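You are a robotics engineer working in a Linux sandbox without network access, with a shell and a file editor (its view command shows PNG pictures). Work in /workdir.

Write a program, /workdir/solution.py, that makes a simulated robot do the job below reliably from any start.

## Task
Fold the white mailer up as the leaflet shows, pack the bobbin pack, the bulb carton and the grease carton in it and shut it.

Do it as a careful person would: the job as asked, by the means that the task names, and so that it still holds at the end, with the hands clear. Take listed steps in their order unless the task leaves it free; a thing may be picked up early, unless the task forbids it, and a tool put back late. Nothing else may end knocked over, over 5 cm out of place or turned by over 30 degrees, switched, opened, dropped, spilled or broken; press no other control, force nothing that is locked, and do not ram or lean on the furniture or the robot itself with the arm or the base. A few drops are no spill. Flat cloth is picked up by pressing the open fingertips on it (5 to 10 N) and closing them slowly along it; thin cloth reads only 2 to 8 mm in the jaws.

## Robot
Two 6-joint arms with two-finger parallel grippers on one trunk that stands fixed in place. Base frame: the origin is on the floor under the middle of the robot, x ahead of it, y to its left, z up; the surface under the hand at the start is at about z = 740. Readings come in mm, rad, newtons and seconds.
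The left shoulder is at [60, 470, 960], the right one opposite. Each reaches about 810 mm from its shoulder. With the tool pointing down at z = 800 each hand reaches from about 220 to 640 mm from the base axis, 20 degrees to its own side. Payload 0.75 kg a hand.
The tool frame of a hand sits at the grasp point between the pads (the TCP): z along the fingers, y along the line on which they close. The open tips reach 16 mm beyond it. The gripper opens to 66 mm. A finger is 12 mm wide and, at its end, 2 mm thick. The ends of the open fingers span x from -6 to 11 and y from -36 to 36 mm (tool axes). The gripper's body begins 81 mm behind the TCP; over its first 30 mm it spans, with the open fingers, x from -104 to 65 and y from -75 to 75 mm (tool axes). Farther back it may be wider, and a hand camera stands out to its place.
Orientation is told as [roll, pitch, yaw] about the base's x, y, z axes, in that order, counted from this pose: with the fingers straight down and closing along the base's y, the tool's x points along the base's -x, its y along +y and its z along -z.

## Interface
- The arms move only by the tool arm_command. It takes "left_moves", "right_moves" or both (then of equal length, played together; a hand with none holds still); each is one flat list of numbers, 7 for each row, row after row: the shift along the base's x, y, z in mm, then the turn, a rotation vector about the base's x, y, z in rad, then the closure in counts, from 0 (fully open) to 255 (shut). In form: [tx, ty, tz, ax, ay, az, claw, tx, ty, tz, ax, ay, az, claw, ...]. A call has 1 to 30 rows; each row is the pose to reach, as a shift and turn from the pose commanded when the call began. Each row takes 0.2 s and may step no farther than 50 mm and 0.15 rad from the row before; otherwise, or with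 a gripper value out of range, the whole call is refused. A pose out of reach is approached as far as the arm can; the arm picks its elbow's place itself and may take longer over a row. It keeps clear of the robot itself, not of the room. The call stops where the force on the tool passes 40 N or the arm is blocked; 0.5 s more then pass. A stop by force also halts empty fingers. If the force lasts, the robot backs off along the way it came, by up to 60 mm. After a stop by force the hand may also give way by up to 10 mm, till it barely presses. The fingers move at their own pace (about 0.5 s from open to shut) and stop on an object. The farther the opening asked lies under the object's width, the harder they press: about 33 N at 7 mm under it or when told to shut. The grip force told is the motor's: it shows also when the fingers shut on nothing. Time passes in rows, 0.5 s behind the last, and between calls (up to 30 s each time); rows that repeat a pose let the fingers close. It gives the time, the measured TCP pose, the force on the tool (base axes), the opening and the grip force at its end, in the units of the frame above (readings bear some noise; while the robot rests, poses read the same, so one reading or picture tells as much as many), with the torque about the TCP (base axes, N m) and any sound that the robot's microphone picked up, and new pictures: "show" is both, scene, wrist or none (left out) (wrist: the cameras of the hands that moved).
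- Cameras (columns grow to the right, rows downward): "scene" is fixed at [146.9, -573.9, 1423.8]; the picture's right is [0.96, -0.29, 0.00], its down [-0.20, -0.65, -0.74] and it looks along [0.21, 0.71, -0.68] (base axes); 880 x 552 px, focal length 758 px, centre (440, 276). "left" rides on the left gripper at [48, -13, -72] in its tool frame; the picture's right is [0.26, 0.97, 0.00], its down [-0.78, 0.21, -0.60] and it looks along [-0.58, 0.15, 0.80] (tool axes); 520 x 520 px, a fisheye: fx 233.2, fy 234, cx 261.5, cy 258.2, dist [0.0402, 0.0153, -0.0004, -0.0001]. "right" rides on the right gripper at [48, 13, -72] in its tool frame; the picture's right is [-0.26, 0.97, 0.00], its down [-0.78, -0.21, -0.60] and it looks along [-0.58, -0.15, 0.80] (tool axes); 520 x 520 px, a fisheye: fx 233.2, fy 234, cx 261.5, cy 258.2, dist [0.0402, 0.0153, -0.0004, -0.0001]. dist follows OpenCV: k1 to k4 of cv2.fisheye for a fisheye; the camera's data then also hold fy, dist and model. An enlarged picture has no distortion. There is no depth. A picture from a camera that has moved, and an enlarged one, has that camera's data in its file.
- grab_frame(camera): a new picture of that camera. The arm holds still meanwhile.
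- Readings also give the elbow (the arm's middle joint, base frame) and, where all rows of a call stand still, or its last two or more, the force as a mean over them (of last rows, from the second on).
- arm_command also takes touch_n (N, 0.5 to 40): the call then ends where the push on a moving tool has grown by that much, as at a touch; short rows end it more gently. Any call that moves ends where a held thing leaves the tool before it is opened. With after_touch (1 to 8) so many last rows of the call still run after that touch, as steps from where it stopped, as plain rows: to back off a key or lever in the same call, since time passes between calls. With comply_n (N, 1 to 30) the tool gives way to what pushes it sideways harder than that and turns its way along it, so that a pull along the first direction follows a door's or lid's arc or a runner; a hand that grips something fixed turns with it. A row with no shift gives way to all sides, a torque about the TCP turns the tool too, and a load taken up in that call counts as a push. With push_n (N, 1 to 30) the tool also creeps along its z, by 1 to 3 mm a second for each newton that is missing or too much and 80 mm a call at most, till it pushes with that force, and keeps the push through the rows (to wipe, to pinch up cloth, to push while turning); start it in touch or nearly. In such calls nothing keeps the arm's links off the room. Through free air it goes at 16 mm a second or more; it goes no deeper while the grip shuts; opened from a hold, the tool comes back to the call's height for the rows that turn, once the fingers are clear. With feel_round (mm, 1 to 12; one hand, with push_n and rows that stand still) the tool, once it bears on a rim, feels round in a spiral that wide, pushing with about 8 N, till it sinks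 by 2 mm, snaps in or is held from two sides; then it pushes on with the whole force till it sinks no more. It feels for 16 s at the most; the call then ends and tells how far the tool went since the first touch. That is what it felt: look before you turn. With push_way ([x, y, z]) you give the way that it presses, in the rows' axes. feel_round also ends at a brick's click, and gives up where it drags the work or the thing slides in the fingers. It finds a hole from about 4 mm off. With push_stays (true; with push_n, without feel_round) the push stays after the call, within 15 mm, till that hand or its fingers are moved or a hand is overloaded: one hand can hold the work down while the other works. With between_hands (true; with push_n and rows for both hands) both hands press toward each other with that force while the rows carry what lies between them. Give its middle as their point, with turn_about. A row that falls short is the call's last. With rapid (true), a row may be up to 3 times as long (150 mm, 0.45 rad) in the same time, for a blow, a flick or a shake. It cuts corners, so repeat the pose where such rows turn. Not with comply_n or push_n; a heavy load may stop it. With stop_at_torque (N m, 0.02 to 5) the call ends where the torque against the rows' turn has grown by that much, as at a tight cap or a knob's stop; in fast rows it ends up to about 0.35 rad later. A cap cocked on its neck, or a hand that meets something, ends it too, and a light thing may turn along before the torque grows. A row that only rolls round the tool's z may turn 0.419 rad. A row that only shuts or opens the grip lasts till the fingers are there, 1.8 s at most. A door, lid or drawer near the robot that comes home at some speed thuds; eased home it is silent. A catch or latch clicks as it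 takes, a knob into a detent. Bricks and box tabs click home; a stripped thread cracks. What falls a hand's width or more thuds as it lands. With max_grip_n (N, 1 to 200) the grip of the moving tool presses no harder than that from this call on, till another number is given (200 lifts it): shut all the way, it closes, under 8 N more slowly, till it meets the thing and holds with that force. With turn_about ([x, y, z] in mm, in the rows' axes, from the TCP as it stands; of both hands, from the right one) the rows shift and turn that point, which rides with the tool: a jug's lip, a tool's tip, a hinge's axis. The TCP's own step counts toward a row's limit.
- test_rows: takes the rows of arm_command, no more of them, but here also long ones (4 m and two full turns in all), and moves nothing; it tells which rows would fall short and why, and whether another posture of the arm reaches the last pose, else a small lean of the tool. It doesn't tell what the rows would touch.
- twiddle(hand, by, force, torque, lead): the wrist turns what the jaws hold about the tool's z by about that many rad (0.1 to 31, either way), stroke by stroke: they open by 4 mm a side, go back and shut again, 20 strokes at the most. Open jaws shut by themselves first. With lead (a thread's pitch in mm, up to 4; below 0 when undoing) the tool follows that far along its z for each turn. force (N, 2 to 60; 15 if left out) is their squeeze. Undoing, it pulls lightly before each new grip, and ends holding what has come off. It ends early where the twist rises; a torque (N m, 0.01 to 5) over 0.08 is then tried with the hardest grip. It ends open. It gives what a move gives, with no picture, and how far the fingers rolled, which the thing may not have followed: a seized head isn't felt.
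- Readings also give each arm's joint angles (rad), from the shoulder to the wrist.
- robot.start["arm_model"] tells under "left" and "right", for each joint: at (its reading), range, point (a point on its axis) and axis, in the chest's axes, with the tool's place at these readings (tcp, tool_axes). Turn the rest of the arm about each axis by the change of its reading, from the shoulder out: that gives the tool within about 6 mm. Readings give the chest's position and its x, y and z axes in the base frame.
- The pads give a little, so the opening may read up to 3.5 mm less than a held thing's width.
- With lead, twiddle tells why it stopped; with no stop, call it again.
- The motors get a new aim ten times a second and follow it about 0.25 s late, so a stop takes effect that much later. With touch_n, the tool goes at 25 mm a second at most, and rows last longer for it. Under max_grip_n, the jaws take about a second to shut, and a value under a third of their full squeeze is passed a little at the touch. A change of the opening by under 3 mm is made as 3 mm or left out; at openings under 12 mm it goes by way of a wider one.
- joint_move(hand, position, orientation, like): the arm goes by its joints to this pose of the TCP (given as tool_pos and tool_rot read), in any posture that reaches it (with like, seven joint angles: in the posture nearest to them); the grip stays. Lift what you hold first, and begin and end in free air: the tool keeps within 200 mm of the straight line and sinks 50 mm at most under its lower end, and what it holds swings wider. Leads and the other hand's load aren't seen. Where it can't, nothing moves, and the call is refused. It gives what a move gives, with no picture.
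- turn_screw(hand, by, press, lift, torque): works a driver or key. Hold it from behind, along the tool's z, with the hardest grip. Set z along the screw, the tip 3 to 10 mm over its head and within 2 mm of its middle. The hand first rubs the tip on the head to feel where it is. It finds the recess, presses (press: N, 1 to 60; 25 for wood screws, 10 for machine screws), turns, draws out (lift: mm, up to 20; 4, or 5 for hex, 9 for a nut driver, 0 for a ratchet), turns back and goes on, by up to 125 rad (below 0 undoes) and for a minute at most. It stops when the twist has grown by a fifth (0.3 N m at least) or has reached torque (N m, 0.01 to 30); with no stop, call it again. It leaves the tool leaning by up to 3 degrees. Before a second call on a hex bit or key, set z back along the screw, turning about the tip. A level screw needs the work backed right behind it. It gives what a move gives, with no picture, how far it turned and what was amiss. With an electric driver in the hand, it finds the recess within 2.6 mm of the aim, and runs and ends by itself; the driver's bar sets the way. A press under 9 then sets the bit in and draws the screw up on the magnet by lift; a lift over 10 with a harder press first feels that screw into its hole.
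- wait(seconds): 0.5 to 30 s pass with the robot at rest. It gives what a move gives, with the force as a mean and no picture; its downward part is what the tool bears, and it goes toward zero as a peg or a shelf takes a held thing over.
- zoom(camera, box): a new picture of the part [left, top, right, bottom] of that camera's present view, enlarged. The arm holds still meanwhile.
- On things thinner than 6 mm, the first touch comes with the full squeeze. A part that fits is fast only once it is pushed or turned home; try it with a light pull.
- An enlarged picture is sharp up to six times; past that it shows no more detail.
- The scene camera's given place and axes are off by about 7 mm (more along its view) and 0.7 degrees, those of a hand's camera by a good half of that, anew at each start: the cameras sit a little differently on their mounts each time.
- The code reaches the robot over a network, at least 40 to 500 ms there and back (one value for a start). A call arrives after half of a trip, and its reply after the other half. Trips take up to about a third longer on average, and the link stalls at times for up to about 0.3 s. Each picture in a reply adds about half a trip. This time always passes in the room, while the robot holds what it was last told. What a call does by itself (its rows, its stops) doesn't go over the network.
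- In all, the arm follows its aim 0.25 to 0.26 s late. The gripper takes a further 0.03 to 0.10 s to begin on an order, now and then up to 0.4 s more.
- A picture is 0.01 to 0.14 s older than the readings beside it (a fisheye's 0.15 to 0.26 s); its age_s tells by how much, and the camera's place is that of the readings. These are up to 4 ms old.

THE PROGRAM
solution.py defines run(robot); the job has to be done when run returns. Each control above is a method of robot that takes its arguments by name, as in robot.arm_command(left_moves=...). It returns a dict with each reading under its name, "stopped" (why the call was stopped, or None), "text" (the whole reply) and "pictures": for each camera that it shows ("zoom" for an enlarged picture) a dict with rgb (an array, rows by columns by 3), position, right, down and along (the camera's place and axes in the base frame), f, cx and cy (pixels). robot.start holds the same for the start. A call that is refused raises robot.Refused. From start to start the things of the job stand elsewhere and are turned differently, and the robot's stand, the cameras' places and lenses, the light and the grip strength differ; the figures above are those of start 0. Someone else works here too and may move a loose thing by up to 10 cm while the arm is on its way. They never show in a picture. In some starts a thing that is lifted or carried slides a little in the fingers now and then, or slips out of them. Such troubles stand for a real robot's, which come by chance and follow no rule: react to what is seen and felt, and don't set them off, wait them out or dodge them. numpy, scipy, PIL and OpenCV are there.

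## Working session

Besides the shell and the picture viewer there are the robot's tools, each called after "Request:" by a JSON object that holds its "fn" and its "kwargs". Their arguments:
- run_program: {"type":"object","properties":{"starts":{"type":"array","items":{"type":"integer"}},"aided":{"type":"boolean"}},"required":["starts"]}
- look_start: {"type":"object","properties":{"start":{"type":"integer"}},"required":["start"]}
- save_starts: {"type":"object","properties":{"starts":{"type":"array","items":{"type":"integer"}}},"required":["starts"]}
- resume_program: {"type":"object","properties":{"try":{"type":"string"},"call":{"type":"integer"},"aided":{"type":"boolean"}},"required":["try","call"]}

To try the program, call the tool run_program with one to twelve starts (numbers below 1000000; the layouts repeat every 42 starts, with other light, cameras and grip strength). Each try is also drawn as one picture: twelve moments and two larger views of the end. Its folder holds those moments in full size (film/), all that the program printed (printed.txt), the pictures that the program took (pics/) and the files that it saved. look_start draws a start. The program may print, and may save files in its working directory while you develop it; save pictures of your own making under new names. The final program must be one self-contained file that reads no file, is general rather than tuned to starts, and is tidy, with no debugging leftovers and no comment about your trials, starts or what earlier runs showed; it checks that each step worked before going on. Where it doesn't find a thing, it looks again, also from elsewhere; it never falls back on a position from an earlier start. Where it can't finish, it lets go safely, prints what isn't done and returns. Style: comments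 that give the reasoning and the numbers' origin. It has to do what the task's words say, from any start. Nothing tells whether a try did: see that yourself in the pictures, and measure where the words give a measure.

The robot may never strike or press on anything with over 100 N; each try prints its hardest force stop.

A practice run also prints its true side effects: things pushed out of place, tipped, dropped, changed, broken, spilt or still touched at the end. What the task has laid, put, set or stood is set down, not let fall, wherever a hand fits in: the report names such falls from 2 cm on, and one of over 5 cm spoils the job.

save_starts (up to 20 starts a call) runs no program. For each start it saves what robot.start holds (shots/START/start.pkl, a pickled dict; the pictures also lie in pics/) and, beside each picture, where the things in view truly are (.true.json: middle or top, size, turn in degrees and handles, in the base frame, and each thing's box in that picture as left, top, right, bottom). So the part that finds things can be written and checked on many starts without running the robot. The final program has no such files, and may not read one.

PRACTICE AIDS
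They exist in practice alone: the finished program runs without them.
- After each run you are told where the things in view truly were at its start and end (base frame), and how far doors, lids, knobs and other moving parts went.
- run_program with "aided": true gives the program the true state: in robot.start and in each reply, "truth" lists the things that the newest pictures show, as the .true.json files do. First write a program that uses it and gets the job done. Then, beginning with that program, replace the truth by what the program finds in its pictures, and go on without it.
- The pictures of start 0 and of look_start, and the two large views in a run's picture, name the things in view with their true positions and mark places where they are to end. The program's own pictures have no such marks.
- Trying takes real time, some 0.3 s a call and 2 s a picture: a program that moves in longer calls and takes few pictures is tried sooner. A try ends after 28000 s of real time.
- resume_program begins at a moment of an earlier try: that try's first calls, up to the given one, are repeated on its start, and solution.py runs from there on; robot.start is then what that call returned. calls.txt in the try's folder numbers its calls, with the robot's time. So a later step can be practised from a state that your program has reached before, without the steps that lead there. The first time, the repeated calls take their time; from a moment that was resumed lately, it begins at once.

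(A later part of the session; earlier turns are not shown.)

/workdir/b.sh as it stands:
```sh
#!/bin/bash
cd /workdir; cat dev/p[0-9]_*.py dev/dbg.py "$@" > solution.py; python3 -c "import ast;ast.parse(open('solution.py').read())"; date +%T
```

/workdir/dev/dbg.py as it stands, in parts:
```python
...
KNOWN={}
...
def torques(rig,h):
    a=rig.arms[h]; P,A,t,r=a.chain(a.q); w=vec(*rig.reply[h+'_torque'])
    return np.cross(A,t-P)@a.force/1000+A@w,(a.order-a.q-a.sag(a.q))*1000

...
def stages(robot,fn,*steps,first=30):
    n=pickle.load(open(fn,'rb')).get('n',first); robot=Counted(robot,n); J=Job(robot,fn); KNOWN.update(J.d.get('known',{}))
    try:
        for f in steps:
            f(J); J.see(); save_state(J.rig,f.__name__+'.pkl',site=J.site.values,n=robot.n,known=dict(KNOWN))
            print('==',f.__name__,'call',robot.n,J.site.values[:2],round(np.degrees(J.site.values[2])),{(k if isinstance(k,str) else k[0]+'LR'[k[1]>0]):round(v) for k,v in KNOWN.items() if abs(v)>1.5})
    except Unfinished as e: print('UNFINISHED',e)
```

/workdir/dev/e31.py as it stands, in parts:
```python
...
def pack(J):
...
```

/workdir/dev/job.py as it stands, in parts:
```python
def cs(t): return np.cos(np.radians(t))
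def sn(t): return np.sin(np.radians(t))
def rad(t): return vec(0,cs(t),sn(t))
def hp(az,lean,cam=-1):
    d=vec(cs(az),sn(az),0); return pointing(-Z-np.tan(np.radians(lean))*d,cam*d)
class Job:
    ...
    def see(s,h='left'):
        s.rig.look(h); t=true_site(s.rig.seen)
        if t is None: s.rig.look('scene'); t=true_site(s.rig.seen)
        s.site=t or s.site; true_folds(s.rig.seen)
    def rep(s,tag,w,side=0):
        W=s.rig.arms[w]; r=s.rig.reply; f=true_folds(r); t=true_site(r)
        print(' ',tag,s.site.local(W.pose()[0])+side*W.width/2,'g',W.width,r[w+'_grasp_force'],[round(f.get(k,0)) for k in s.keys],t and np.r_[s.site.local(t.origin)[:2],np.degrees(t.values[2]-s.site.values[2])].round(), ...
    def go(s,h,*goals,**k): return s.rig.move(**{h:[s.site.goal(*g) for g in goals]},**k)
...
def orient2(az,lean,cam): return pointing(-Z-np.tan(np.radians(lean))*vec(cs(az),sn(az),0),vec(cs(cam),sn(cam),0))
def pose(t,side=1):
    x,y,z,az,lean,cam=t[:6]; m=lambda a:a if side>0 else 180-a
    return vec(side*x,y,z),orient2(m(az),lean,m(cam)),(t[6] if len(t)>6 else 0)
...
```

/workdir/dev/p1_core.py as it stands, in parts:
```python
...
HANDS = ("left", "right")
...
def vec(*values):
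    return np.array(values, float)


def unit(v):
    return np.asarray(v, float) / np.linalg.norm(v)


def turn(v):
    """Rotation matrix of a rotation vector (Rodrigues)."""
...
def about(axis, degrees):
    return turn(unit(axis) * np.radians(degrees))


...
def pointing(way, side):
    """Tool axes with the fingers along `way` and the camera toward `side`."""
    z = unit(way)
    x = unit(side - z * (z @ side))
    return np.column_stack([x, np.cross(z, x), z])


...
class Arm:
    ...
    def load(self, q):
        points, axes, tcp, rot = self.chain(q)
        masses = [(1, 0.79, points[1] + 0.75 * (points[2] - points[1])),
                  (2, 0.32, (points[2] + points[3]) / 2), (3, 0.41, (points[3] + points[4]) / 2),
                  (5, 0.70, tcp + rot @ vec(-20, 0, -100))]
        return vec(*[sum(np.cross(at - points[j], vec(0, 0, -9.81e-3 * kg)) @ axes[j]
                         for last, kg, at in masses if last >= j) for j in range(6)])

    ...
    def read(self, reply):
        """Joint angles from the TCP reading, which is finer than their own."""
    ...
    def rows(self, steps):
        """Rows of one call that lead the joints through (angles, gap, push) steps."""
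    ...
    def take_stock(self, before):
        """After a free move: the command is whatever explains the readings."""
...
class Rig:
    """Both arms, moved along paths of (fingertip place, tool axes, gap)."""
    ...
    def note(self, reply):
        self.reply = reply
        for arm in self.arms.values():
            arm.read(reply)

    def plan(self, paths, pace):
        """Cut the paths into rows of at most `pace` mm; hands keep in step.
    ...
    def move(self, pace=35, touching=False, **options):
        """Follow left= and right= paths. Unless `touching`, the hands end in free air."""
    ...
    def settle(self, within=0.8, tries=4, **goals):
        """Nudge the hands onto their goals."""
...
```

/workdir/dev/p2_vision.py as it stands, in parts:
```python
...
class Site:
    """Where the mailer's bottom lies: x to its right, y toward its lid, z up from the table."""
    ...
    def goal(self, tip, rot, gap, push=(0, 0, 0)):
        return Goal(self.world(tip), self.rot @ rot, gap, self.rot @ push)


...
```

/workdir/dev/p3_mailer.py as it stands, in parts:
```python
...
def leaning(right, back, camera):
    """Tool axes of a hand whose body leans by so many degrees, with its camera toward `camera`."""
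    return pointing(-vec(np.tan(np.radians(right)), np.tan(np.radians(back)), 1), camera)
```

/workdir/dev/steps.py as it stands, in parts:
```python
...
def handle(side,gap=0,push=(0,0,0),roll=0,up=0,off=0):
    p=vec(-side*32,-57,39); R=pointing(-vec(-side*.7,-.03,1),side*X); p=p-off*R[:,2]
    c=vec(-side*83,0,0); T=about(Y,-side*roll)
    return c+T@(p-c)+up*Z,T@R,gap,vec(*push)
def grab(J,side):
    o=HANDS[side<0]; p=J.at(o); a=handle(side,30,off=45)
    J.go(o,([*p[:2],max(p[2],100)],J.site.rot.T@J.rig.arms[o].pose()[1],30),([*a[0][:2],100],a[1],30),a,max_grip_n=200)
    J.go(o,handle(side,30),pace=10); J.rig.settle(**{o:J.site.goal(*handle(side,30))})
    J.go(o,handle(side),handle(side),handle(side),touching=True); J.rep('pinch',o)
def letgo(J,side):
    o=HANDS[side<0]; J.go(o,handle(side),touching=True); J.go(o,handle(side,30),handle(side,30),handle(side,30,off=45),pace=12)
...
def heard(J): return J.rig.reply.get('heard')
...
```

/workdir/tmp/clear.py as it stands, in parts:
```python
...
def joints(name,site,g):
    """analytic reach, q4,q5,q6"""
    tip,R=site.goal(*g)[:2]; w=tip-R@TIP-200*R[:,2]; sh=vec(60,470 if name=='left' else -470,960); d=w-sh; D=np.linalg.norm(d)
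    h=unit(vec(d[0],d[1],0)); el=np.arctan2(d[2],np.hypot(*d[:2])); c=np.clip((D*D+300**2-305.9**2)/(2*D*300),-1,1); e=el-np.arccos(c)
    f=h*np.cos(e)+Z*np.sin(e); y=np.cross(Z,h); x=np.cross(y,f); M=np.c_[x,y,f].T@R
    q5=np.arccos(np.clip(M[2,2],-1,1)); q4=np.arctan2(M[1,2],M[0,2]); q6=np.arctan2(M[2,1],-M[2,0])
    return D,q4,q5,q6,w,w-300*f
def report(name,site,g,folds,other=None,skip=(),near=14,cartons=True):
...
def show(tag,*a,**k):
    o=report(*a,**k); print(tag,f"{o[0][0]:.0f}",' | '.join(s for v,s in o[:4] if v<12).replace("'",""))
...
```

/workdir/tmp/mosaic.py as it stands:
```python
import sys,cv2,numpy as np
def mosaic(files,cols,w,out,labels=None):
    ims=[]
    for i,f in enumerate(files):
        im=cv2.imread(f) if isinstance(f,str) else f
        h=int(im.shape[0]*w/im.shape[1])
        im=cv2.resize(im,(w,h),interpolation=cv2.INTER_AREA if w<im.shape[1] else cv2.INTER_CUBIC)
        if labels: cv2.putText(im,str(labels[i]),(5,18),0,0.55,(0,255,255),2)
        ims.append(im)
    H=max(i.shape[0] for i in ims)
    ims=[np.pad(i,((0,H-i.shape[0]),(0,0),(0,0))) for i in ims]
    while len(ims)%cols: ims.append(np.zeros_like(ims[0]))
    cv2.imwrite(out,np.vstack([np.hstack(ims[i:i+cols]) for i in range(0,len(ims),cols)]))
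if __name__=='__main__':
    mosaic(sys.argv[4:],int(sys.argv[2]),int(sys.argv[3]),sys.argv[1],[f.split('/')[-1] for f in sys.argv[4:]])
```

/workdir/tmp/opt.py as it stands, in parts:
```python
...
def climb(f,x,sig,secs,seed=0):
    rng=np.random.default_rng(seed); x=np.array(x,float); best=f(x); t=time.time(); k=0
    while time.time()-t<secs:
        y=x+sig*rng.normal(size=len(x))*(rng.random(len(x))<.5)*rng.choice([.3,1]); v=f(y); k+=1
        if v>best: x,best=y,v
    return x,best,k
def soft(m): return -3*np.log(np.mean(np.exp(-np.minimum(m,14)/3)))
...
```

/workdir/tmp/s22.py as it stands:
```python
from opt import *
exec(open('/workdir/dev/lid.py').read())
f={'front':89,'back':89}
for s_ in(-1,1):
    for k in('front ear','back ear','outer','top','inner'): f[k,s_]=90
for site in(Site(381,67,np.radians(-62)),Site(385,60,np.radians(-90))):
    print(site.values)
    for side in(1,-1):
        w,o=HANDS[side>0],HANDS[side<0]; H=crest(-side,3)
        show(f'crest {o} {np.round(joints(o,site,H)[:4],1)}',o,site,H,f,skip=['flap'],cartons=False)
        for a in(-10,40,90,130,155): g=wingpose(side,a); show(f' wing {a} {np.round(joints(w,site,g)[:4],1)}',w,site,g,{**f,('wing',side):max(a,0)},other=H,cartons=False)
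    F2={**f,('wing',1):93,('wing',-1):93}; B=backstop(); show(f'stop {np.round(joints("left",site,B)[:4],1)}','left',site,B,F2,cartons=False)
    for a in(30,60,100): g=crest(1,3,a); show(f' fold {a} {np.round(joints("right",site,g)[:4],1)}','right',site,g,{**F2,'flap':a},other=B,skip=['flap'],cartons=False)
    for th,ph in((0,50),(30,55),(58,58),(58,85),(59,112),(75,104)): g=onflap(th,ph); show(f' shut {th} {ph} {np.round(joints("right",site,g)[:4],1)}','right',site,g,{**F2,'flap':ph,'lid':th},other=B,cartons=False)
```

```bash
cd /workdir && cat > dev/lid.py <<'EOF'
def crest(side,gap=0,fold=0,push=0,off=0):
    """pinch on the flap by the hand of `side`"""
    R=pointing(-vec(side*sn(68),0,cs(68)),Z); p=vec(side*42,54,187)-off*R[:,2]; c=vec(0,54,159); T=about(X,fold)
    return c+T@(p-c),T@R,gap,-push*Z
def wingpose(side,a,r=34,off=0):
    az=np.interp(a,(0,150),(20,-12)); b=vec(side*cs(az)*cs(25),sn(az)*cs(25),sn(25)); d=vec(side*cs(a),-sn(a),0); n=vec(side*sn(a),cs(a),0)
    R=pointing(-b,-Y); return vec(side*72.3,54,105)+r*d+n*(1.5+5.2*abs(n@R[:,0]))+off*b,R,0
def backstop(off=0):
    R=orient2(147,58,70); return vec(-25,60+off,42+off),R,0
def onflap(th,ph,l=30,off=0):
    a=90+th+ph; p=vec(-15,54,54.5)+104.5*rad(90+th)+l*rad(a)+(3+off)*rad(a-90); u=np.interp(th+ph,(60,170),(0,1))
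    return p,leaning(45*(1-u),-42*u,-X),0
EOF
sed -i 's/for site in(.*/for site in(Site(380,25,np.radians(-90)),):/' tmp/s22.py; sed -i 's/for a in(30,60,100)/for a in(30,60,75,90)/' tmp/s22.py; cd tmp && python3 s22.py
```

```text
[380.   25.   -1.6]
crest left [427.5  -1.6   1.   -1. ] 22 
 wing -10 [501.    1.3   1.3  -0.4] 5 f+@15-(wing, 1):6
 wing 40 [446.1   1.4   1.1  -0.6] 5 f+@15-(wing, 1):6
 wing 90 [412.8   1.7   0.9  -0.8] 9 f+@15-(wing, 1):10
 wing 130 [405.8   1.9   0.8  -0.9] 6 f+@15-(wing, 1):7
 wing 155 [409.4   2.    0.7  -1. ] 3 f+@15-(wing, 1):4 | f+@42-lid:9
crest right [453.2   1.6   0.9   1.1] 22 
 wing -10 [482.5  -1.2   1.3   0.5] 5 f-@15-(wing, -1):6
 wing 40 [425.8  -1.4   1.1   0.7] 5 f-@15-(wing, -1):6
 wing 90 [387.8  -1.7   1.    0.9] 9 f-@15-(wing, -1):10
 wing 130 [377.4  -1.9   0.8   1. ] 6 f-@15-(wing, -1):7
 wing 155 [379.7  -2.    0.8   1.1] 3 f-@15-(wing, -1):4 | f-@42-lid:9
stop [550.1  -1.1   1.3  -2.8] -9 rail@90-lid:1 | rail@90-flap:1 | rail@90-(wing, -1):2 | f+@15-back:1
 fold 30 [408.9   2.    0.7   0.2] 19 
 fold 60 [377.8   2.5   0.8  -0.7] -9 q4:2.45
 fold 75 [371.4   2.6   1.   -1. ] -18 q4:2.59 | f-@30-(wing, 1):8
 fold 90 [372.2   2.7   1.1  -1.4] -22 q4:2.66 | f-@27-(wing, 1):1
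 shut 0 50 [513.3   0.8   0.8   1.9] -2 f-@24-flap:0 | other:59
 shut 30 55 [478.7   0.4   0.6   2.2] 3 f-@15-flap:4 | q5:0.57
 shut 58 58 [473.7  -0.3   0.6   2.9] -3 q6:2.91 | f+@15-flap:10 | q5:0.57
 shut 58 85 [498.9  -0.7   0.8  -3.1] -15 q6:-3.10 | f+@15-flap:11
 shut 59 112 [525.   -0.8   1.   -3. ] -7 q6:-2.97 | f+@15-flap:9 | rail-slab:25
 shut 75 104 [522.9  -0.9   1.   -2.9] -4 rail-slab:10 | q6:-2.91 | f+@15-flap:7 | f-@15-front:10
```

```bash
cd /workdir/tmp && cat > s23.py <<'EOF'
from opt import *
exec(open('/workdir/dev/lid.py').read())
f={'front':89,'back':89,('wing',1):93,('wing',-1):93}
for s_ in(-1,1):
    for k in('front ear','back ear','outer','top','inner'): f[k,s_]=90
site=Site(385,25,np.radians(-90))
B=lambda v:(vec(v[0],60,42),orient2(*v[1:4]),0)
for x0 in([-35,140,55,70],[-35,130,50,230],[-35,130,50,150]):
    v,b,k=climb(lambda v:soft(np.array([m for m,_ in report('left',site,B(v),f,cartons=False,near=25)]))-abs(v[0]+25)*.1,x0,vec(5,8,5,15),4); show(f'{v.round()}','left',site,B(v),f,cartons=False,near=25); print(np.round(joints('left',site,B(v))[:4],1))
EOF
python3 s23.py
```

```text
[-33. 139.  62.  49.] 1 f+@27-lid:3 | f+@48-(wing, -1):8 | reach:579 | f+@27-back:7
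[578.8  -1.    1.6  -2.7]
[-28. 141.  57. 272.] 4 f-@54-lid:10 | reach:576 | f-@54-(wing, -1):12 | f+@27-back:9
[575.6  -1.    1.5  -0. ]
[-28. 141.  61. 152.] 5 f-@27-lid:7 | reach:576 | f-@27-back:7 | f-@39-(wing, -1):11
[575.7  -1.    1.5   1.7]
```

```bash
cd /workdir && python3 - <<'EOF'
s=open('dev/lid.py').read()
s=s.replace("R=orient2(147,58,70); return vec(-25,60+off,42+off),R,0","R=orient2(141,57,272); return vec(-28,59+off,42+off),R,0")
s=s.replace("return p,leaning(45*(1-u),-42*u,-X),0","return p,leaning(45*(1-u)-5*u,-38*u,vec(cs(-60+u*130),sn(-60+u*130),0)),0")
open('dev/lid.py','w').write(s)
EOF
sed -i 's/for site in(.*/for site in(Site(385,35,np.radians(-85)),):/' tmp/s22.py; cd tmp && python3 s22.py | tail -12;  sed -i 's/vec(cs(-60+u\*130),sn(-60+u\*130),0)/vec(cs(-90+u*90),sn(-90+u*90),0)/' ../dev/lid.py; python3 s22.py | tail -6
```

```text
 wing 155 [361.9  -2.1   0.8   1.1] 3 f-@15-(wing, -1):4 | f-@42-lid:9 | q4:-2.14
stop [549.9  -1.    1.4   0.1] 3 f+@15-back:4 | f-@15-lid:4 | f-@54-(wing, -1):11 | f+@54-(outer, -1):13
 fold 30 [436.3   1.8   0.8   0.3] 22 
 fold 60 [402.7   2.3   0.9  -0.6] 1 q4:2.28
 fold 75 [395.3   2.4   1.   -0.9] -8 q4:2.43 | f-@30-(wing, 1):8
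 fold 90 [395.7   2.5   1.1  -1.3] -13 q4:2.52 | f-@27-(wing, 1):1
 shut 0 50 [537.8   0.8   0.9  -0.1] -1 f-@18-flap:0 | other:62
 shut 30 55 [499.6   0.4   0.7  -0.4] 6 f-@15-flap:7
 shut 58 58 [490.4  -0.2   0.6  -0.5] 11 f-@15-flap:12
 shut 58 85 [515.   -0.5   0.9  -0.7] 10 f-@15-flap:11
 shut 59 112 [540.8  -0.7   1.1  -1.2] -17 d405-slab:-3 | f-@15-flap:7 | f-@24-lid:13
 shut 75 104 [537.6  -0.8   1.1  -1.1] -33 d405-slab:-19 | f-@15-flap:4 | f-@27-lid:10 | f-@15-front:9
 shut 0 50 [537.4   0.8   0.9   0.3] -2 f-@27-flap:0 | other:62
 shut 30 55 [499.2   0.4   0.7   0.3] 5 f-@15-flap:6
 shut 58 58 [490.8  -0.2   0.6   0.4] 10 f-@15-flap:11
 shut 58 85 [516.1  -0.5   0.9   0.2] 11 f-@15-flap:12
 shut 59 112 [542.8  -0.7   1.1  -0. ] 7 f-@15-flap:8 | f-@27-lid:14
 shut 75 104 [539.5  -0.8   1.1   0. ] 1 rail-slab:15 | f-@15-flap:5 | f-@27-lid:10 | f+@15-front:9
```

```bash
cd /workdir && cat > dev/e32.py <<'EOF'
def cur(J,h): return J.site.rot.T@J.rig.arms[h].pose()[1]
def carry(J):
    J.go('right',([60,-60,130],handle(-1)[1],30)); J.see('right'); grab(J,-1)
    J.go('right',handle(-1,up=3),touching=True); J.site=Site(385,35,np.radians(-85)); J.go('right',handle(-1,up=3),pace=10,touching=True); letgo(J,-1); J.go('right',([150,-50,150],cur(J,'right'),30))
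def take(J,side):
    h=HANDS[side>0]; J.go(h,crest(side,36,off=100),crest(side,36,off=45),max_grip_n=200); J.go(h,crest(side,36),pace=10); J.rig.settle(**{h:J.site.goal(*crest(side,36))})
    J.go(h,*[crest(side)]*4,touching=True); J.go(h,crest(side,push=6),touching=True); J.rep('crest',h)
def leave(J,side,fold=0):
    h=HANDS[side>0]; J.go(h,crest(side,fold=fold),touching=True); J.go(h,*[crest(side,36,fold)]*2,crest(side,36,fold,off=60),crest(side,36,fold,off=110),pace=12)
def foldwing(J,side,top=152):
    w=HANDS[side>0]; J.keys=['back','lid','flap',('wing',side)]
    J.go(w,wingpose(side,-25,off=110),wingpose(side,-25,off=50),wingpose(side,-25))
    for a,b in((-20,45),(45,100),(100,top)): J.go(w,*[wingpose(side,t) for t in np.linspace(a,b,7)],pace=6,touching=True); J.rep(b,w)
    J.robot.wait(seconds=15); J.rep('held',w)
    J.go(w,*[wingpose(side,t) for t in np.linspace(top,70,7)],wingpose(side,70,off=100),pace=10); J.rep('free',w)
def wings(J):
    take(J,-1); foldwing(J,1); take(J,1); leave(J,-1); J.see('right'); foldwing(J,-1)
def prefold(J):
    J.keys=['back','lid','flap',('wing',-1),('wing',1)]
    J.go('left',([-190,110,110],backstop()[1],0),backstop(35),backstop(6)); J.go('left',backstop(),pace=5); J.rig.settle(left=J.site.goal(*backstop()))
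    J.go('right',*[crest(1,fold=a) for a in np.linspace(0,88,9)],pace=6,touching=True); J.rep('fold','right'); J.robot.wait(seconds=10)
    J.go('right',*[crest(1,fold=a) for a in np.linspace(88,48,5)],pace=6,touching=True); J.rep('back','right'); leave(J,1,48); J.rep('free','right')
def shut(J):
    J.keys=['front','back','lid','flap',('wing',-1),('wing',1)]; ph=KNOWN['flap']
    g=onflap(0,ph,off=25); J.go('right',([110,54,240],g[1],0),(g[0]+20*Z,g[1],0),g)
    P=[(0,ph),(15,ph+4),(30,ph+6),(45,ph+8),(57,ph+10),(57,80),(57,100),(58,113),(68,110),(75,104)]
    for a,b in zip([P[0]]+P,P):
        J.go('right',*[onflap(*(vec(*a)+t*(vec(*b)-a))) for t in(.33,.67,1)],pace=5,touching=True); J.rep(np.round(b),'right')
        if heard(J): print(heard(J))
    J.go('right',onflap(75,104,off=20),pace=8); J.rep('off','right'); J.see('right')
def run(robot): stages(robot,'/workdir/dev/pack.pkl',carry,wings,prefold,shut)
EOF
./b.sh dev/job.py dev/steps.py dev/lid.py dev/e32.py
```

```text
03:29:57
```

Request:
{"fn": "resume_program", "kwargs": {"try": "068_start39", "call": 334, "aided": true}}

```text
start 39: the program ran to its end; ended at 949 s after 76 calls; force stops 0; side effects: parcel back is still touched; picture: runs/069_start39/film.png
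truly, at the start (base frame, mm): white mailer middle [320.0, 115.0, 741.0], turned -90.0 degrees; bobbin pack middle [511.0, -94.0, 748.0], turned -104.0 degrees; white mailer inside top [324.0, 115.0, 743.0], turned -90.0 degrees; bulb carton middle [423.0, -125.0, 753.0], turned 169.0 degrees; grease carton middle [324.0, -195.0, 750.0], turned -52.0 degrees; white mailer left back ear middle [399.0, 219.0, 741.0], turned to 0.0 degrees (shut 90.0, open 0.0); white mailer back wall middle [400.0, 115.0, 741.0], turned to -0.0 degrees (shut 90.0, open 0.0); white mailer left outer wall middle [319.0, 225.0, 741.0], turned to -0.0 degrees (shut 90.0, open 0.0); white mailer left lid wing middle [480.0, 207.0, 741.0], turned to 0.0 degrees (shut 90.0, open 0.0); white mailer left wall top middle [319.0, 255.0, 741.0], turned to 0.0 degrees (shut 90.0, open 0.0); white mailer lid middle [479.0, 115.0, 741.0], turned to -0.0 degrees (shut 90.0, open 0.0); white mailer left inner wall middle [319.0, 284.0, 741.0], turned to 0.0 degrees (shut 90.0, open 0.0); white mailer left front ear middle [240.0, 218.0, 741.0], turned to -0.0 degrees (shut 90.0, open 0.0); white mailer front wall middle [239.0, 115.0, 741.0], turned to -0.0 degrees (shut 90.0, open 0.0); white mailer right back ear middle [399.0, 12.0, 741.0], turned to 0.0 degrees (shut 90.0, open 0.0); white mailer right lid wing middle [480.0, 24.0, 741.0], turned to 0.0 degrees (shut 90.0, open 0.0)
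truly, at the end (base frame, mm): white mailer middle [386.0, 34.0, 741.0], turned -86.0 degrees; bobbin pack middle [388.0, 32.0, 751.0], turned -84.0 degrees; bulb carton middle [396.0, -14.0, 756.0], turned 93.0 degrees; grease carton middle [381.0, 80.0, 753.0], turned 95.0 degrees; white mailer back wall middle [439.0, 38.0, 768.0], turned to 91.2 degrees (shut 90.0, open 0.0); white mailer front wall middle [332.0, 30.0, 768.0], turned to 90.0 degrees (shut 90.0, open 0.0); white mailer left back ear middle [409.0, 116.0, 766.0], turned to 89.5 degrees (shut 90.0, open 0.0); white mailer lid middle [413.0, 36.0, 840.0], turned to 27.9 degrees (shut 90.0, open 0.0); white mailer left lid wing middle [390.0, 107.0, 832.0], turned to 87.2 degrees (shut 90.0, open 0.0); white mailer left wall top middle [379.0, 114.0, 795.0], turned to 87.8 degrees (shut 90.0, open 0.0); white mailer left inner wall middle [380.0, 110.0, 769.0], turned to 91.4 degrees (shut 90.0, open 0.0); white mailer left outer wall middle [379.0, 117.0, 768.0], turned to 89.5 degrees (shut 90.0, open 0.0); white mailer tuck flap middle [365.0, 32.0, 889.0], turned to 54.2 degrees (shut 90.0, open 0.0); white mailer right front ear middle [361.0, -48.0, 767.0], turned to 89.5 degrees (shut 90.0, open 0.0); white mailer right wall top middle [392.0, -46.0, 795.0], turned to 86.5 degrees (shut 90.0, open 0.0); white mailer right inner wall middle [391.0, -42.0, 769.0], turned to 92.7 degrees (shut 90.0, open 0.0)
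truly, parts that move: white mailer left back ear turns from 90 (shut) to 0 (open) degrees: 0 at the start, 0 to 89.7 on the way, 89.5 at the end; white mailer back wall turns from 90 (shut) to 0 (open) degrees: -0 at the start, -0 to 91.5 on the way, 91.2 at the end; white mailer left outer wall turns from 90 (shut) to 0 (open) degrees: -0 at the start, -0 to 90.3 on the way, 89.5 at the end; white mailer left lid wing turns from 90 (shut) to 0 (open) degrees: 0 at the start, 0 to 146.2 on the way, 87.2 at the end; white mailer left wall top turns from 90 (shut) to 0 (open) degrees: 0 at the start, 0 to 89.1 on the way, 87.8 at the end; white mailer lid turns from 90 (shut) to 0 (open) degrees: -0 at the start, -0 to 53.3 on the way, 27.9 at the end; white mailer left inner wall turns from 90 (shut) to 0 (open) degrees: 0 at the start, 0 to 98.5 on the way, 91.4 at the end; white mailer left front ear turns from 90 (shut) to 0 (open) degrees: -0 at the start, -0 to 89.7 on the way, 89.5 at the end
  0.] 
  100 [ 70.5  21.8 101.9] g 0.0 25.5 [90, 1, -1, 1] [-0. -1.  0.] 
  152 [ 46.   34.8 103.8] g 0.0 26.1 [90, 1, -1, 1] [-0. -1.  0.] 
  held [ 46.   34.8 103.8] g 0.0 26.1 [90, 1, -1, 1] [-0. -1.  0.] 
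  free [178.8  35.2 145.8] g 0.0 25.6 [90, 1, -1, 1] [-1. -1.  0.] 
  crest [ 41.7  53.  186.8] g 1.9 33.0 [90, 0, 0, 1] [-1. -1.  0.] 
  45 [-104.    38.4  103.3] g 0.0 25.4 [90, 1, 0, 36] [0. 0. 0.] 
  100 [-73.9  23.2 102.6] g 0.0 25.7 [90, 1, 0, 92] [-0. -1.  0.] 
  152 [-46.1  31.  102. ] g 0.0 25.6 [90, 0, 0, 144] [ 1.  2. -1.] 
  held [-46.1  31.  102. ] g 0.0 25.6 [90, 0, 0, 144] [ 1.  2. -1.] 
  free [-177.8   32.3  147. ] g 0.0 25.7 [90, 1, 0, 87] [ 1.  3. -1.] 
== wings call 382 [384.  31.] -87 {'front': 90, 'back': 90, 'front earL': 90, 'back earL': 90, 'outerL': 90, 'topL': 88, 'innerL': 91, 'back earR': 90, 'outerR': 90, 'topR': 86, 'innerR': 93, 'wingL': 87, 'front earR': 90}
  fold [ 39.6  21.4 161.7] g 1.9 32.9 [90, 3, 83, 87, 1] [-3.  0.  0.] 
  back [ 41.7  32.2 178. ] g 1.9 33.1 [90, 1, 47, 87, 1] [-1.  0.  0.] 
  free [143.4   1.7 207.1] g 35.8 0.1 [90, 1, 47, 87, 1] [-1.  0.  0.] 
== prefold call 396 [384.  32.] -87 {'front': 90, 'back': 90, 'front earL': 90, 'back earL': 90, 'outerL': 90, 'topL': 88, 'innerL': 91, 'back earR': 90, 'outerR': 90, 'topR': 86, 'innerR': 93, 'flap': 47, 'wingL': 87, 'front earR': 90}
  [ 0. 47.] [-14.4  37.2 177.3] g 0.0 25.9 [90, 90, 2, 47, 87, 1] [0. 0. 0.] 
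  [15. 51.] [-13.9   5.1 170.3] g 0.0 25.6 [90, 91, 11, 57, 87, 1] [0. 0. 0.] 
  [30. 53.] [-15.1 -23.5 152.8] g 0.0 25.8 [90, 92, 23, 65, 87, 1] [-1. -3.  1.] 
  [45. 55.] [-15.8 -46.6 129.1] g 0.0 26.2 [90, 92, 38, 67, 87, 1] [-1. -4.  1.] 
  [57. 57.] [-16.9 -61.6 104.5] g 0.0 25.8 [90, 92, 50, 68, 88, 0] [-1. -3.  1.] 
  [57 80] [-18.  -59.5  93.2] g 0.0 25.7 [90, 91, 52, 76, 88, -2] [-1.  1.  1.] 
  [ 57 100] [-18.7 -54.   86.5] g 0.0 25.4 [90, 91, 53, 88, 88, -3] [-1.  1.  1.] 
  [ 58 113] [-19.  -48.4  83. ] g 0.0 26.2 [90, 91, 53, 98, 88, -3] [-2.  1.  1.] 
  [ 68 110] [-18.2 -50.2  63.5] g 0.0 26.2 [90, 91, 28, 54, 87, -1] [-2.  2.  1.] 
  [ 75 104] [-17.4 -51.3  55.2] g 0.0 25.7 [90, 91, 28, 54, 87, -1] [-2.  2.  1.] 
  off [-14.5 -70.8  48.2] g 0.0 26.1 [90, 91, 28, 54, 87, -1] [-2.  2.  1.] 
== shut call 410 [386.  34.] -86 {'front': 90, 'back': 91, 'front earL': 90, 'back earL': 90, 'outerL': 90, 'topL': 88, 'innerL': 91, 'back earR': 90, 'outerR': 90, 'topR': 86, 'innerR': 93, 'lid': 28, 'flap': 54, 'wingL': 87, 'front earR': 90}
```

```bash
cd /workdir && head -5 runs/069_start39/printed.txt | cut -c1-250; python3 tmp/mosaic.py tmp/m.png 4 420 runs/069_start39/film/*.png
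```

```text
  pinch [ 32.1 -56.4  39.6] g 2.6 33.2 [] [ 1. -4. -1.] 
== carry call 350 [382.  31.] -86 {'front': 89, 'back': 89, 'front earL': 90, 'back earL': 90, 'outerL': 90, 'topL': 88, 'innerL': 91, 'back earR': 90, 'outerR': 90, 'topR': 87, 'innerR': 93, 'wingL': 5, 'front earR': 90}
  crest [-42.   53.7 186.4] g 1.9 33.4 [] [-0. -1.  0.] 
  45 [102.2  35.  103. ] g 0.0 26.0 [90, 1, -1, 1] [-0. -1.  0.] 
  100 [ 70.5  21.8 101.9] g 0.0 25.5 [90, 1, -1, 1] [-0. -1.  0.] 
```

View /workdir/tmp/m.png

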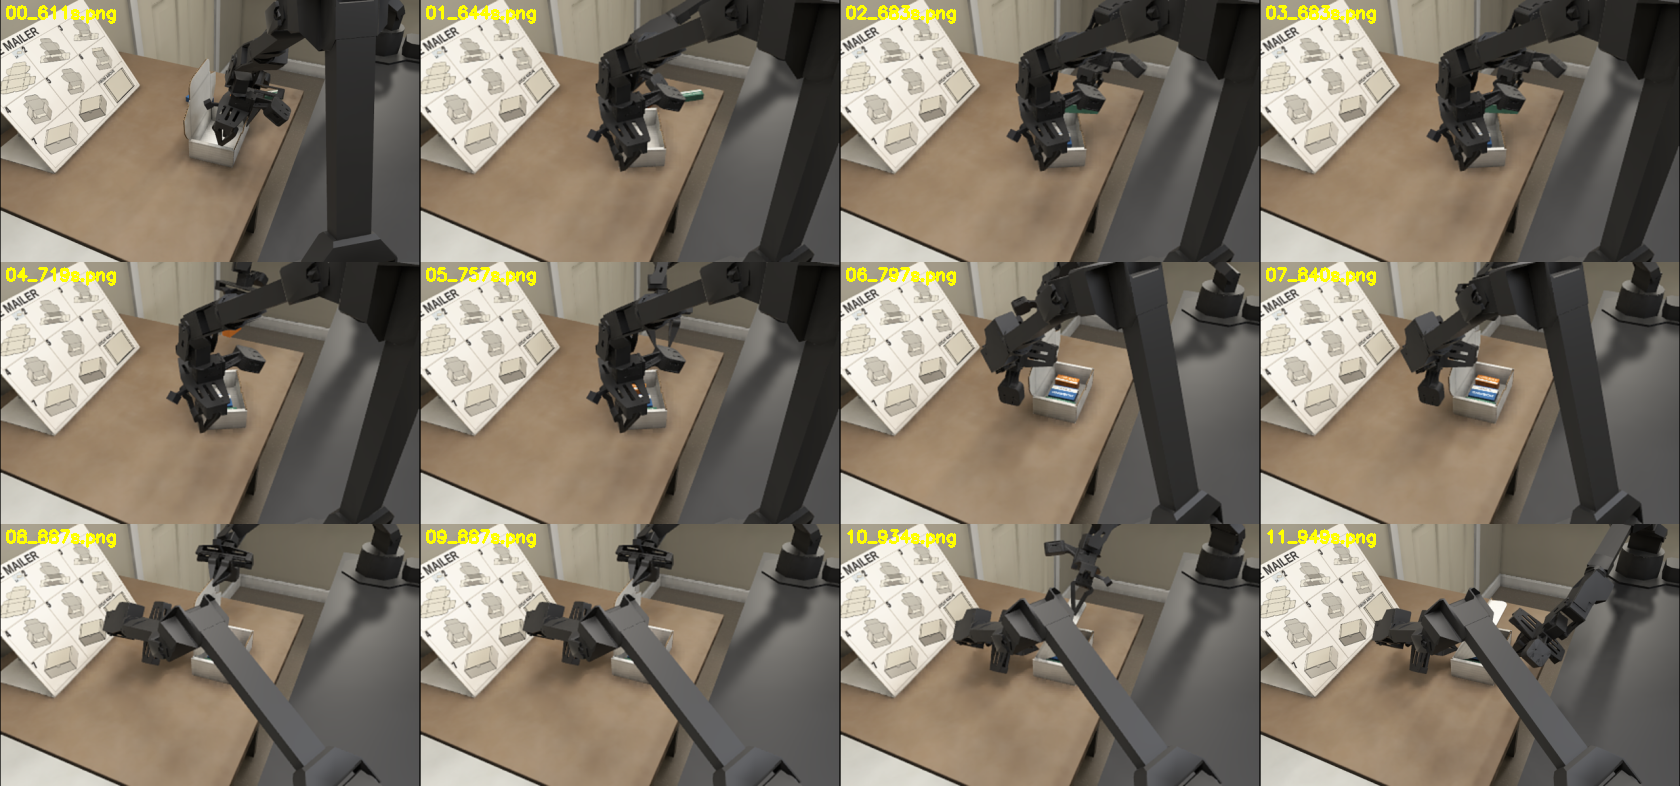

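```bash
cd /workdir && cp runs/069_start39/carry.pkl dev/ && python3 - <<'EOF'
s=open('dev/e32.py').read()
s=s[:s.index('def run')]
s+='''
def test(J):
    take(J,-1); side=1; w='right'; J.keys=['back','lid','flap',('wing',side)]
    J.go(w,wingpose(side,-25,off=110)); J.see(w); J.rep('a',w); J.go(w,wingpose(side,-25,off=50),wingpose(side,-25)); J.see(w); J.rep('b',w)
    for a,b in((-20,0),(0,20),(20,45)): J.go(w,*[wingpose(side,t) for t in np.linspace(a,b,4)],pace=6,touching=True); J.see(w); J.rep(b,w)
def run(robot): stages(robot,'/workdir/dev/carry.pkl',test)
'''
open('dev/e33.py','w').write(s)
EOF
./b.sh dev/job.py dev/steps.py dev/lid.py dev/e33.py
```

```text
03:35:37
```

Request:
{"fn": "resume_program", "kwargs": {"try": "069_start39", "call": 350, "aided": true}}

```text
start 39: the program ran to its end; ended at 806 s after 20 calls; force stops 0; side effects: parcel flap is still touched; picture: runs/070_start39/film.png
truly, at the start (base frame, mm): white mailer middle [320.0, 115.0, 741.0], turned -90.0 degrees; bobbin pack middle [511.0, -94.0, 748.0], turned -104.0 degrees; white mailer inside top [324.0, 115.0, 743.0], turned -90.0 degrees; bulb carton middle [423.0, -125.0, 753.0], turned 169.0 degrees; grease carton middle [324.0, -195.0, 750.0], turned -52.0 degrees; white mailer left back ear middle [399.0, 219.0, 741.0], turned to 0.0 degrees (shut 90.0, open 0.0); white mailer back wall middle [400.0, 115.0, 741.0], turned to -0.0 degrees (shut 90.0, open 0.0); white mailer left outer wall middle [319.0, 225.0, 741.0], turned to -0.0 degrees (shut 90.0, open 0.0); white mailer left lid wing middle [480.0, 207.0, 741.0], turned to 0.0 degrees (shut 90.0, open 0.0); white mailer left wall top middle [319.0, 255.0, 741.0], turned to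 0.0 degrees (shut 90.0, open 0.0); white mailer lid middle [479.0, 115.0, 741.0], turned to -0.0 degrees (shut 90.0, open 0.0); white mailer left inner wall middle [319.0, 284.0, 741.0], turned to 0.0 degrees (shut 90.0, open 0.0); white mailer left front ear middle [240.0, 218.0, 741.0], turned to -0.0 degrees (shut 90.0, open 0.0); white mailer front wall middle [239.0, 115.0, 741.0], turned to -0.0 degrees (shut 90.0, open 0.0); white mailer right back ear middle [399.0, 12.0, 741.0], turned to 0.0 degrees (shut 90.0, open 0.0); white mailer right lid wing middle [480.0, 24.0, 741.0], turned to 0.0 degrees (shut 90.0, open 0.0)
truly, at the end (base frame, mm): white mailer middle [382.0, 34.0, 742.0], turned -86.0 degrees; bobbin pack middle [386.0, 32.0, 752.0], turned -85.0 degrees; white mailer inside top [386.0, 34.0, 743.0], turned -86.0 degrees; bulb carton middle [393.0, -14.0, 756.0], turned 91.0 degrees; grease carton middle [380.0, 79.0, 753.0], turned 94.0 degrees; white mailer right lid wing middle [443.0, -54.0, 848.0], turned to 0.4 degrees (shut 90.0, open 0.0); white mailer tuck flap middle [438.0, 37.0, 922.0], turned to 1.0 degrees (shut 90.0, open 0.0); white mailer right wall top middle [387.0, -46.0, 795.0], turned to 86.6 degrees (shut 90.0, open 0.0); white mailer left lid wing middle [430.0, 128.0, 848.0], turned to 5.4 degrees (shut 90.0, open 0.0); white mailer right back ear middle [418.0, -44.0, 767.0], turned to 89.5 degrees (shut 90.0, open 0.0); white mailer right outer wall middle [387.0, -49.0, 768.0], turned to 89.5 degrees (shut 90.0, open 0.0); white mailer right inner wall middle [387.0, -42.0, 769.0], turned to 92.6 degrees (shut 90.0, open 0.0); white mailer lid middle [437.0, 37.0, 847.0], turned to -0.2 degrees (shut 90.0,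 open 0.0); white mailer back wall middle [436.0, 37.0, 768.0], turned to 89.5 degrees (shut 90.0, open 0.0); white mailer left wall top middle [377.0, 114.0, 795.0], turned to 87.9 degrees (shut 90.0, open 0.0); white mailer left back ear middle [408.0, 116.0, 767.0], turned to 89.5 degrees (shut 90.0, open 0.0)
truly, parts that move: white mailer left back ear turns from 90 (shut) to 0 (open) degrees: 0 at the start, 0 to 89.5 on the way, 89.5 at the end; white mailer back wall turns from 90 (shut) to 0 (open) degrees: -0 at the start, -0 to 89.5 on the way, 89.5 at the end; white mailer left outer wall turns from 90 (shut) to 0 (open) degrees: -0 at the start, -0 to 89.5 on the way, 89.5 at the end; white mailer left lid wing turns from 90 (shut) to 0 (open) degrees: 0 at the start, 0 to 5.4 on the way, 5.4 at the end; white mailer left wall top turns from 90 (shut) to 0 (open) degrees: 0 at the start, 0 to 87.9 on the way, 87.9 at the end; white mailer lid turns from 90 (shut) to 0 (open) degrees: -0 at the start, -0.2 to 0.6 on the way, -0.2 at the end; white mailer left inner wall turns from 90 (shut) to 0 (open) degrees: 0 at the start, 0 to 91.3 on the way, 91.3 at the end; white mailer left front ear turns from 90 (shut) to 0 (open) degrees: -0 at the start, -0 to 89.5 on the way, 89.5 at the end
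  crest [-42.9  54.4 186.4] g 1.9 32.7 [] [-2.  0.  0.] 
  a [196. 107. 154.] g 0.0 26.0 [90, 0, 0, 0] [0. 0. 0.] 
  b [100.5  72.  105.4] g 0.0 25.9 [90, 0, 1, 0] [0. 0. 0.] 
  0 [107.9  62.8 101. ] g 0.0 25.6 [90, 0, 1, 2] [0. 0. 0.] 
  20 [112.2  56.4 100. ] g 0.0 26.0 [90, 0, 1, 4] [0. 0. 0.] 
  45 [101.1  34.  101.8] g 0.0 25.7 [90, 0, 1, 0] [0. 0. 0.] 
== test call 370 [382.  34.] -86 {'front': 89, 'back': 90, 'front earL': 90, 'back earL': 90, 'outerL': 90, 'topL': 88, 'innerL': 91, 'back earR': 90, 'outerR': 90, 'topR': 87, 'innerR': 93, 'wingL': 5, 'front earR': 90}
```

```bash
cd /workdir && python3 tmp/mosaic.py tmp/m.png 4 420 $(ls runs/070_start39/pics/*right.png | tail -5) $(ls runs/069_start39/pics/*right.png | tail -2)
```

```text
(no output)
```

View /workdir/tmp/m.png

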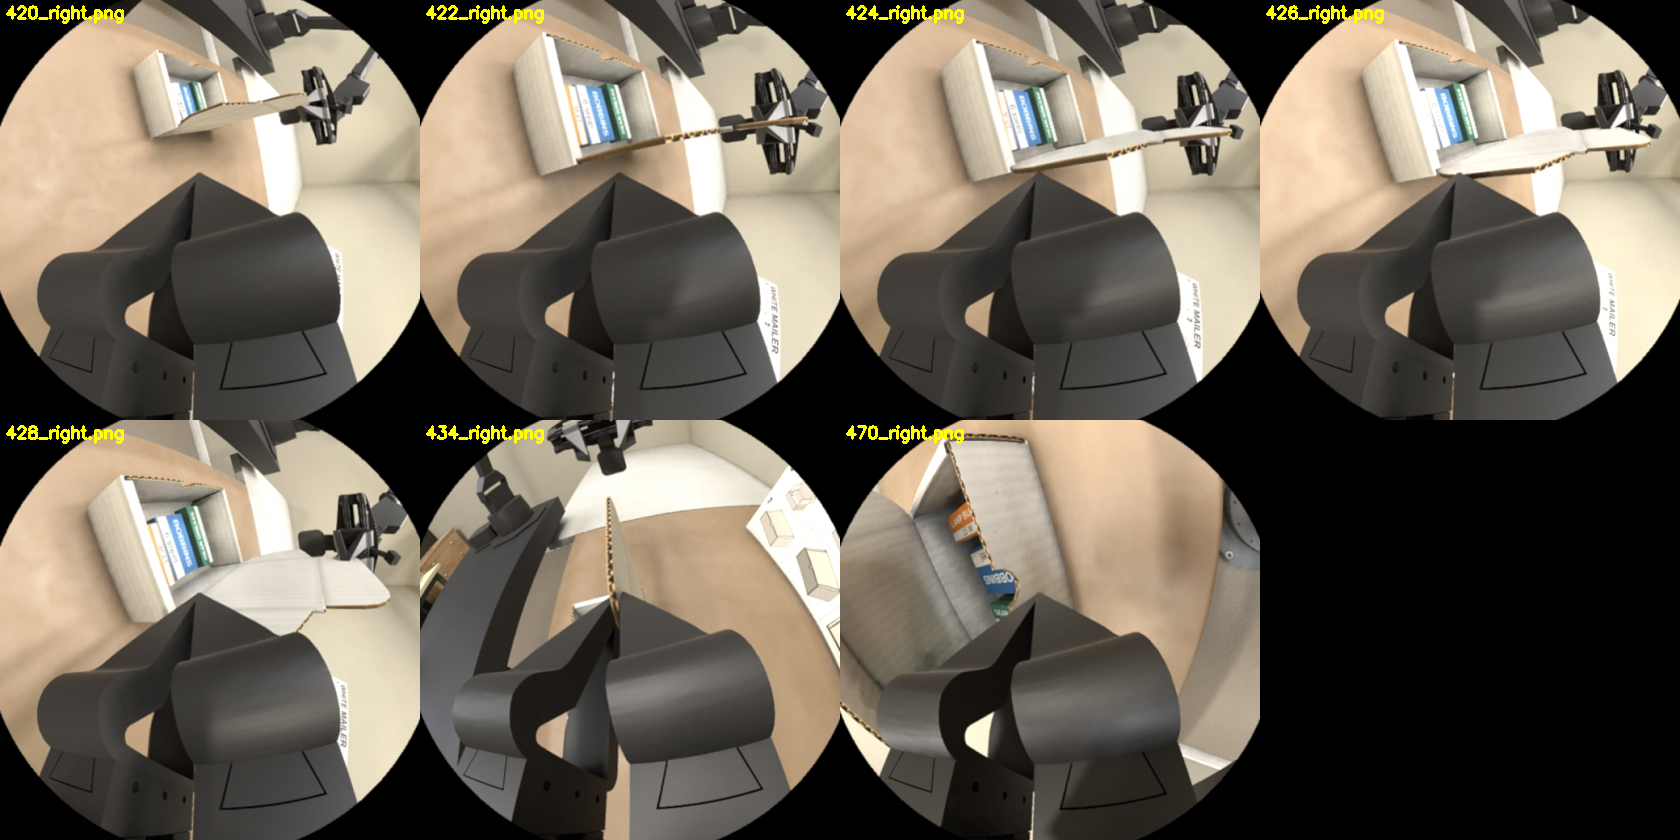

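```bash
cd /workdir && cat > dev/e34.py <<'EOF'
def run(robot):
    rig=Rig(robot); rng=np.random.default_rng(1); L=[]
    site=Site(385,35,np.radians(-88))
    poses={'right':[(vec(150,-20,170),leaning(0,-17,Y),0),wingpose(1,20,off=150),(vec(200,0,130),hp(5,31,-1),0),(vec(20,-30,150),leaning(10,-17,Y),0)],
           'left':[(vec(-150,-20,170),leaning(0,-17,Y),0),wingpose(-1,20,off=150),(vec(-200,0,130),hp(175,31,-1),0),(vec(-60,40,150),leaning(-10,-9,X),0)]}
    rig.move(left=site.goal(*poses['left'][0]),right=site.goal(*poses['right'][0]))
    for h in HANDS:
        A=rig.arms[h]
        for p,R,g in poses[h]:
            rig.move(**{h:site.goal(p,R,g)})
            for k in range(22):
                d=unit(rng.normal(size=3))*rng.choice([6,15,30]); R2=turn(rng.normal(size=3)*.06)@R
                q0=A.q.copy(); o0=A.order.copy(); goal=site.goal(p+d,R2,g); plan=rig.plan({h:[goal]},8); rows=A.rows(plan[h]); rig.note(robot.arm_command(**{h+'_moves':rows}))
                L.append((h,q0,o0,A.aim.copy(),A.order.copy(),A.q.copy(),A.load(A.q),torques(rig,h)[0],A.pose()[0]-goal.tip))
                if k%2: A.take_stock(q0)
        rig.move(**{h:site.goal(*poses[h][0])})
    pickle.dump(L,open('fric.pkl','wb'))
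EOF
./b.sh dev/job.py dev/steps.py dev/lid.py dev/e34.py
```

```text
03:37:22
```

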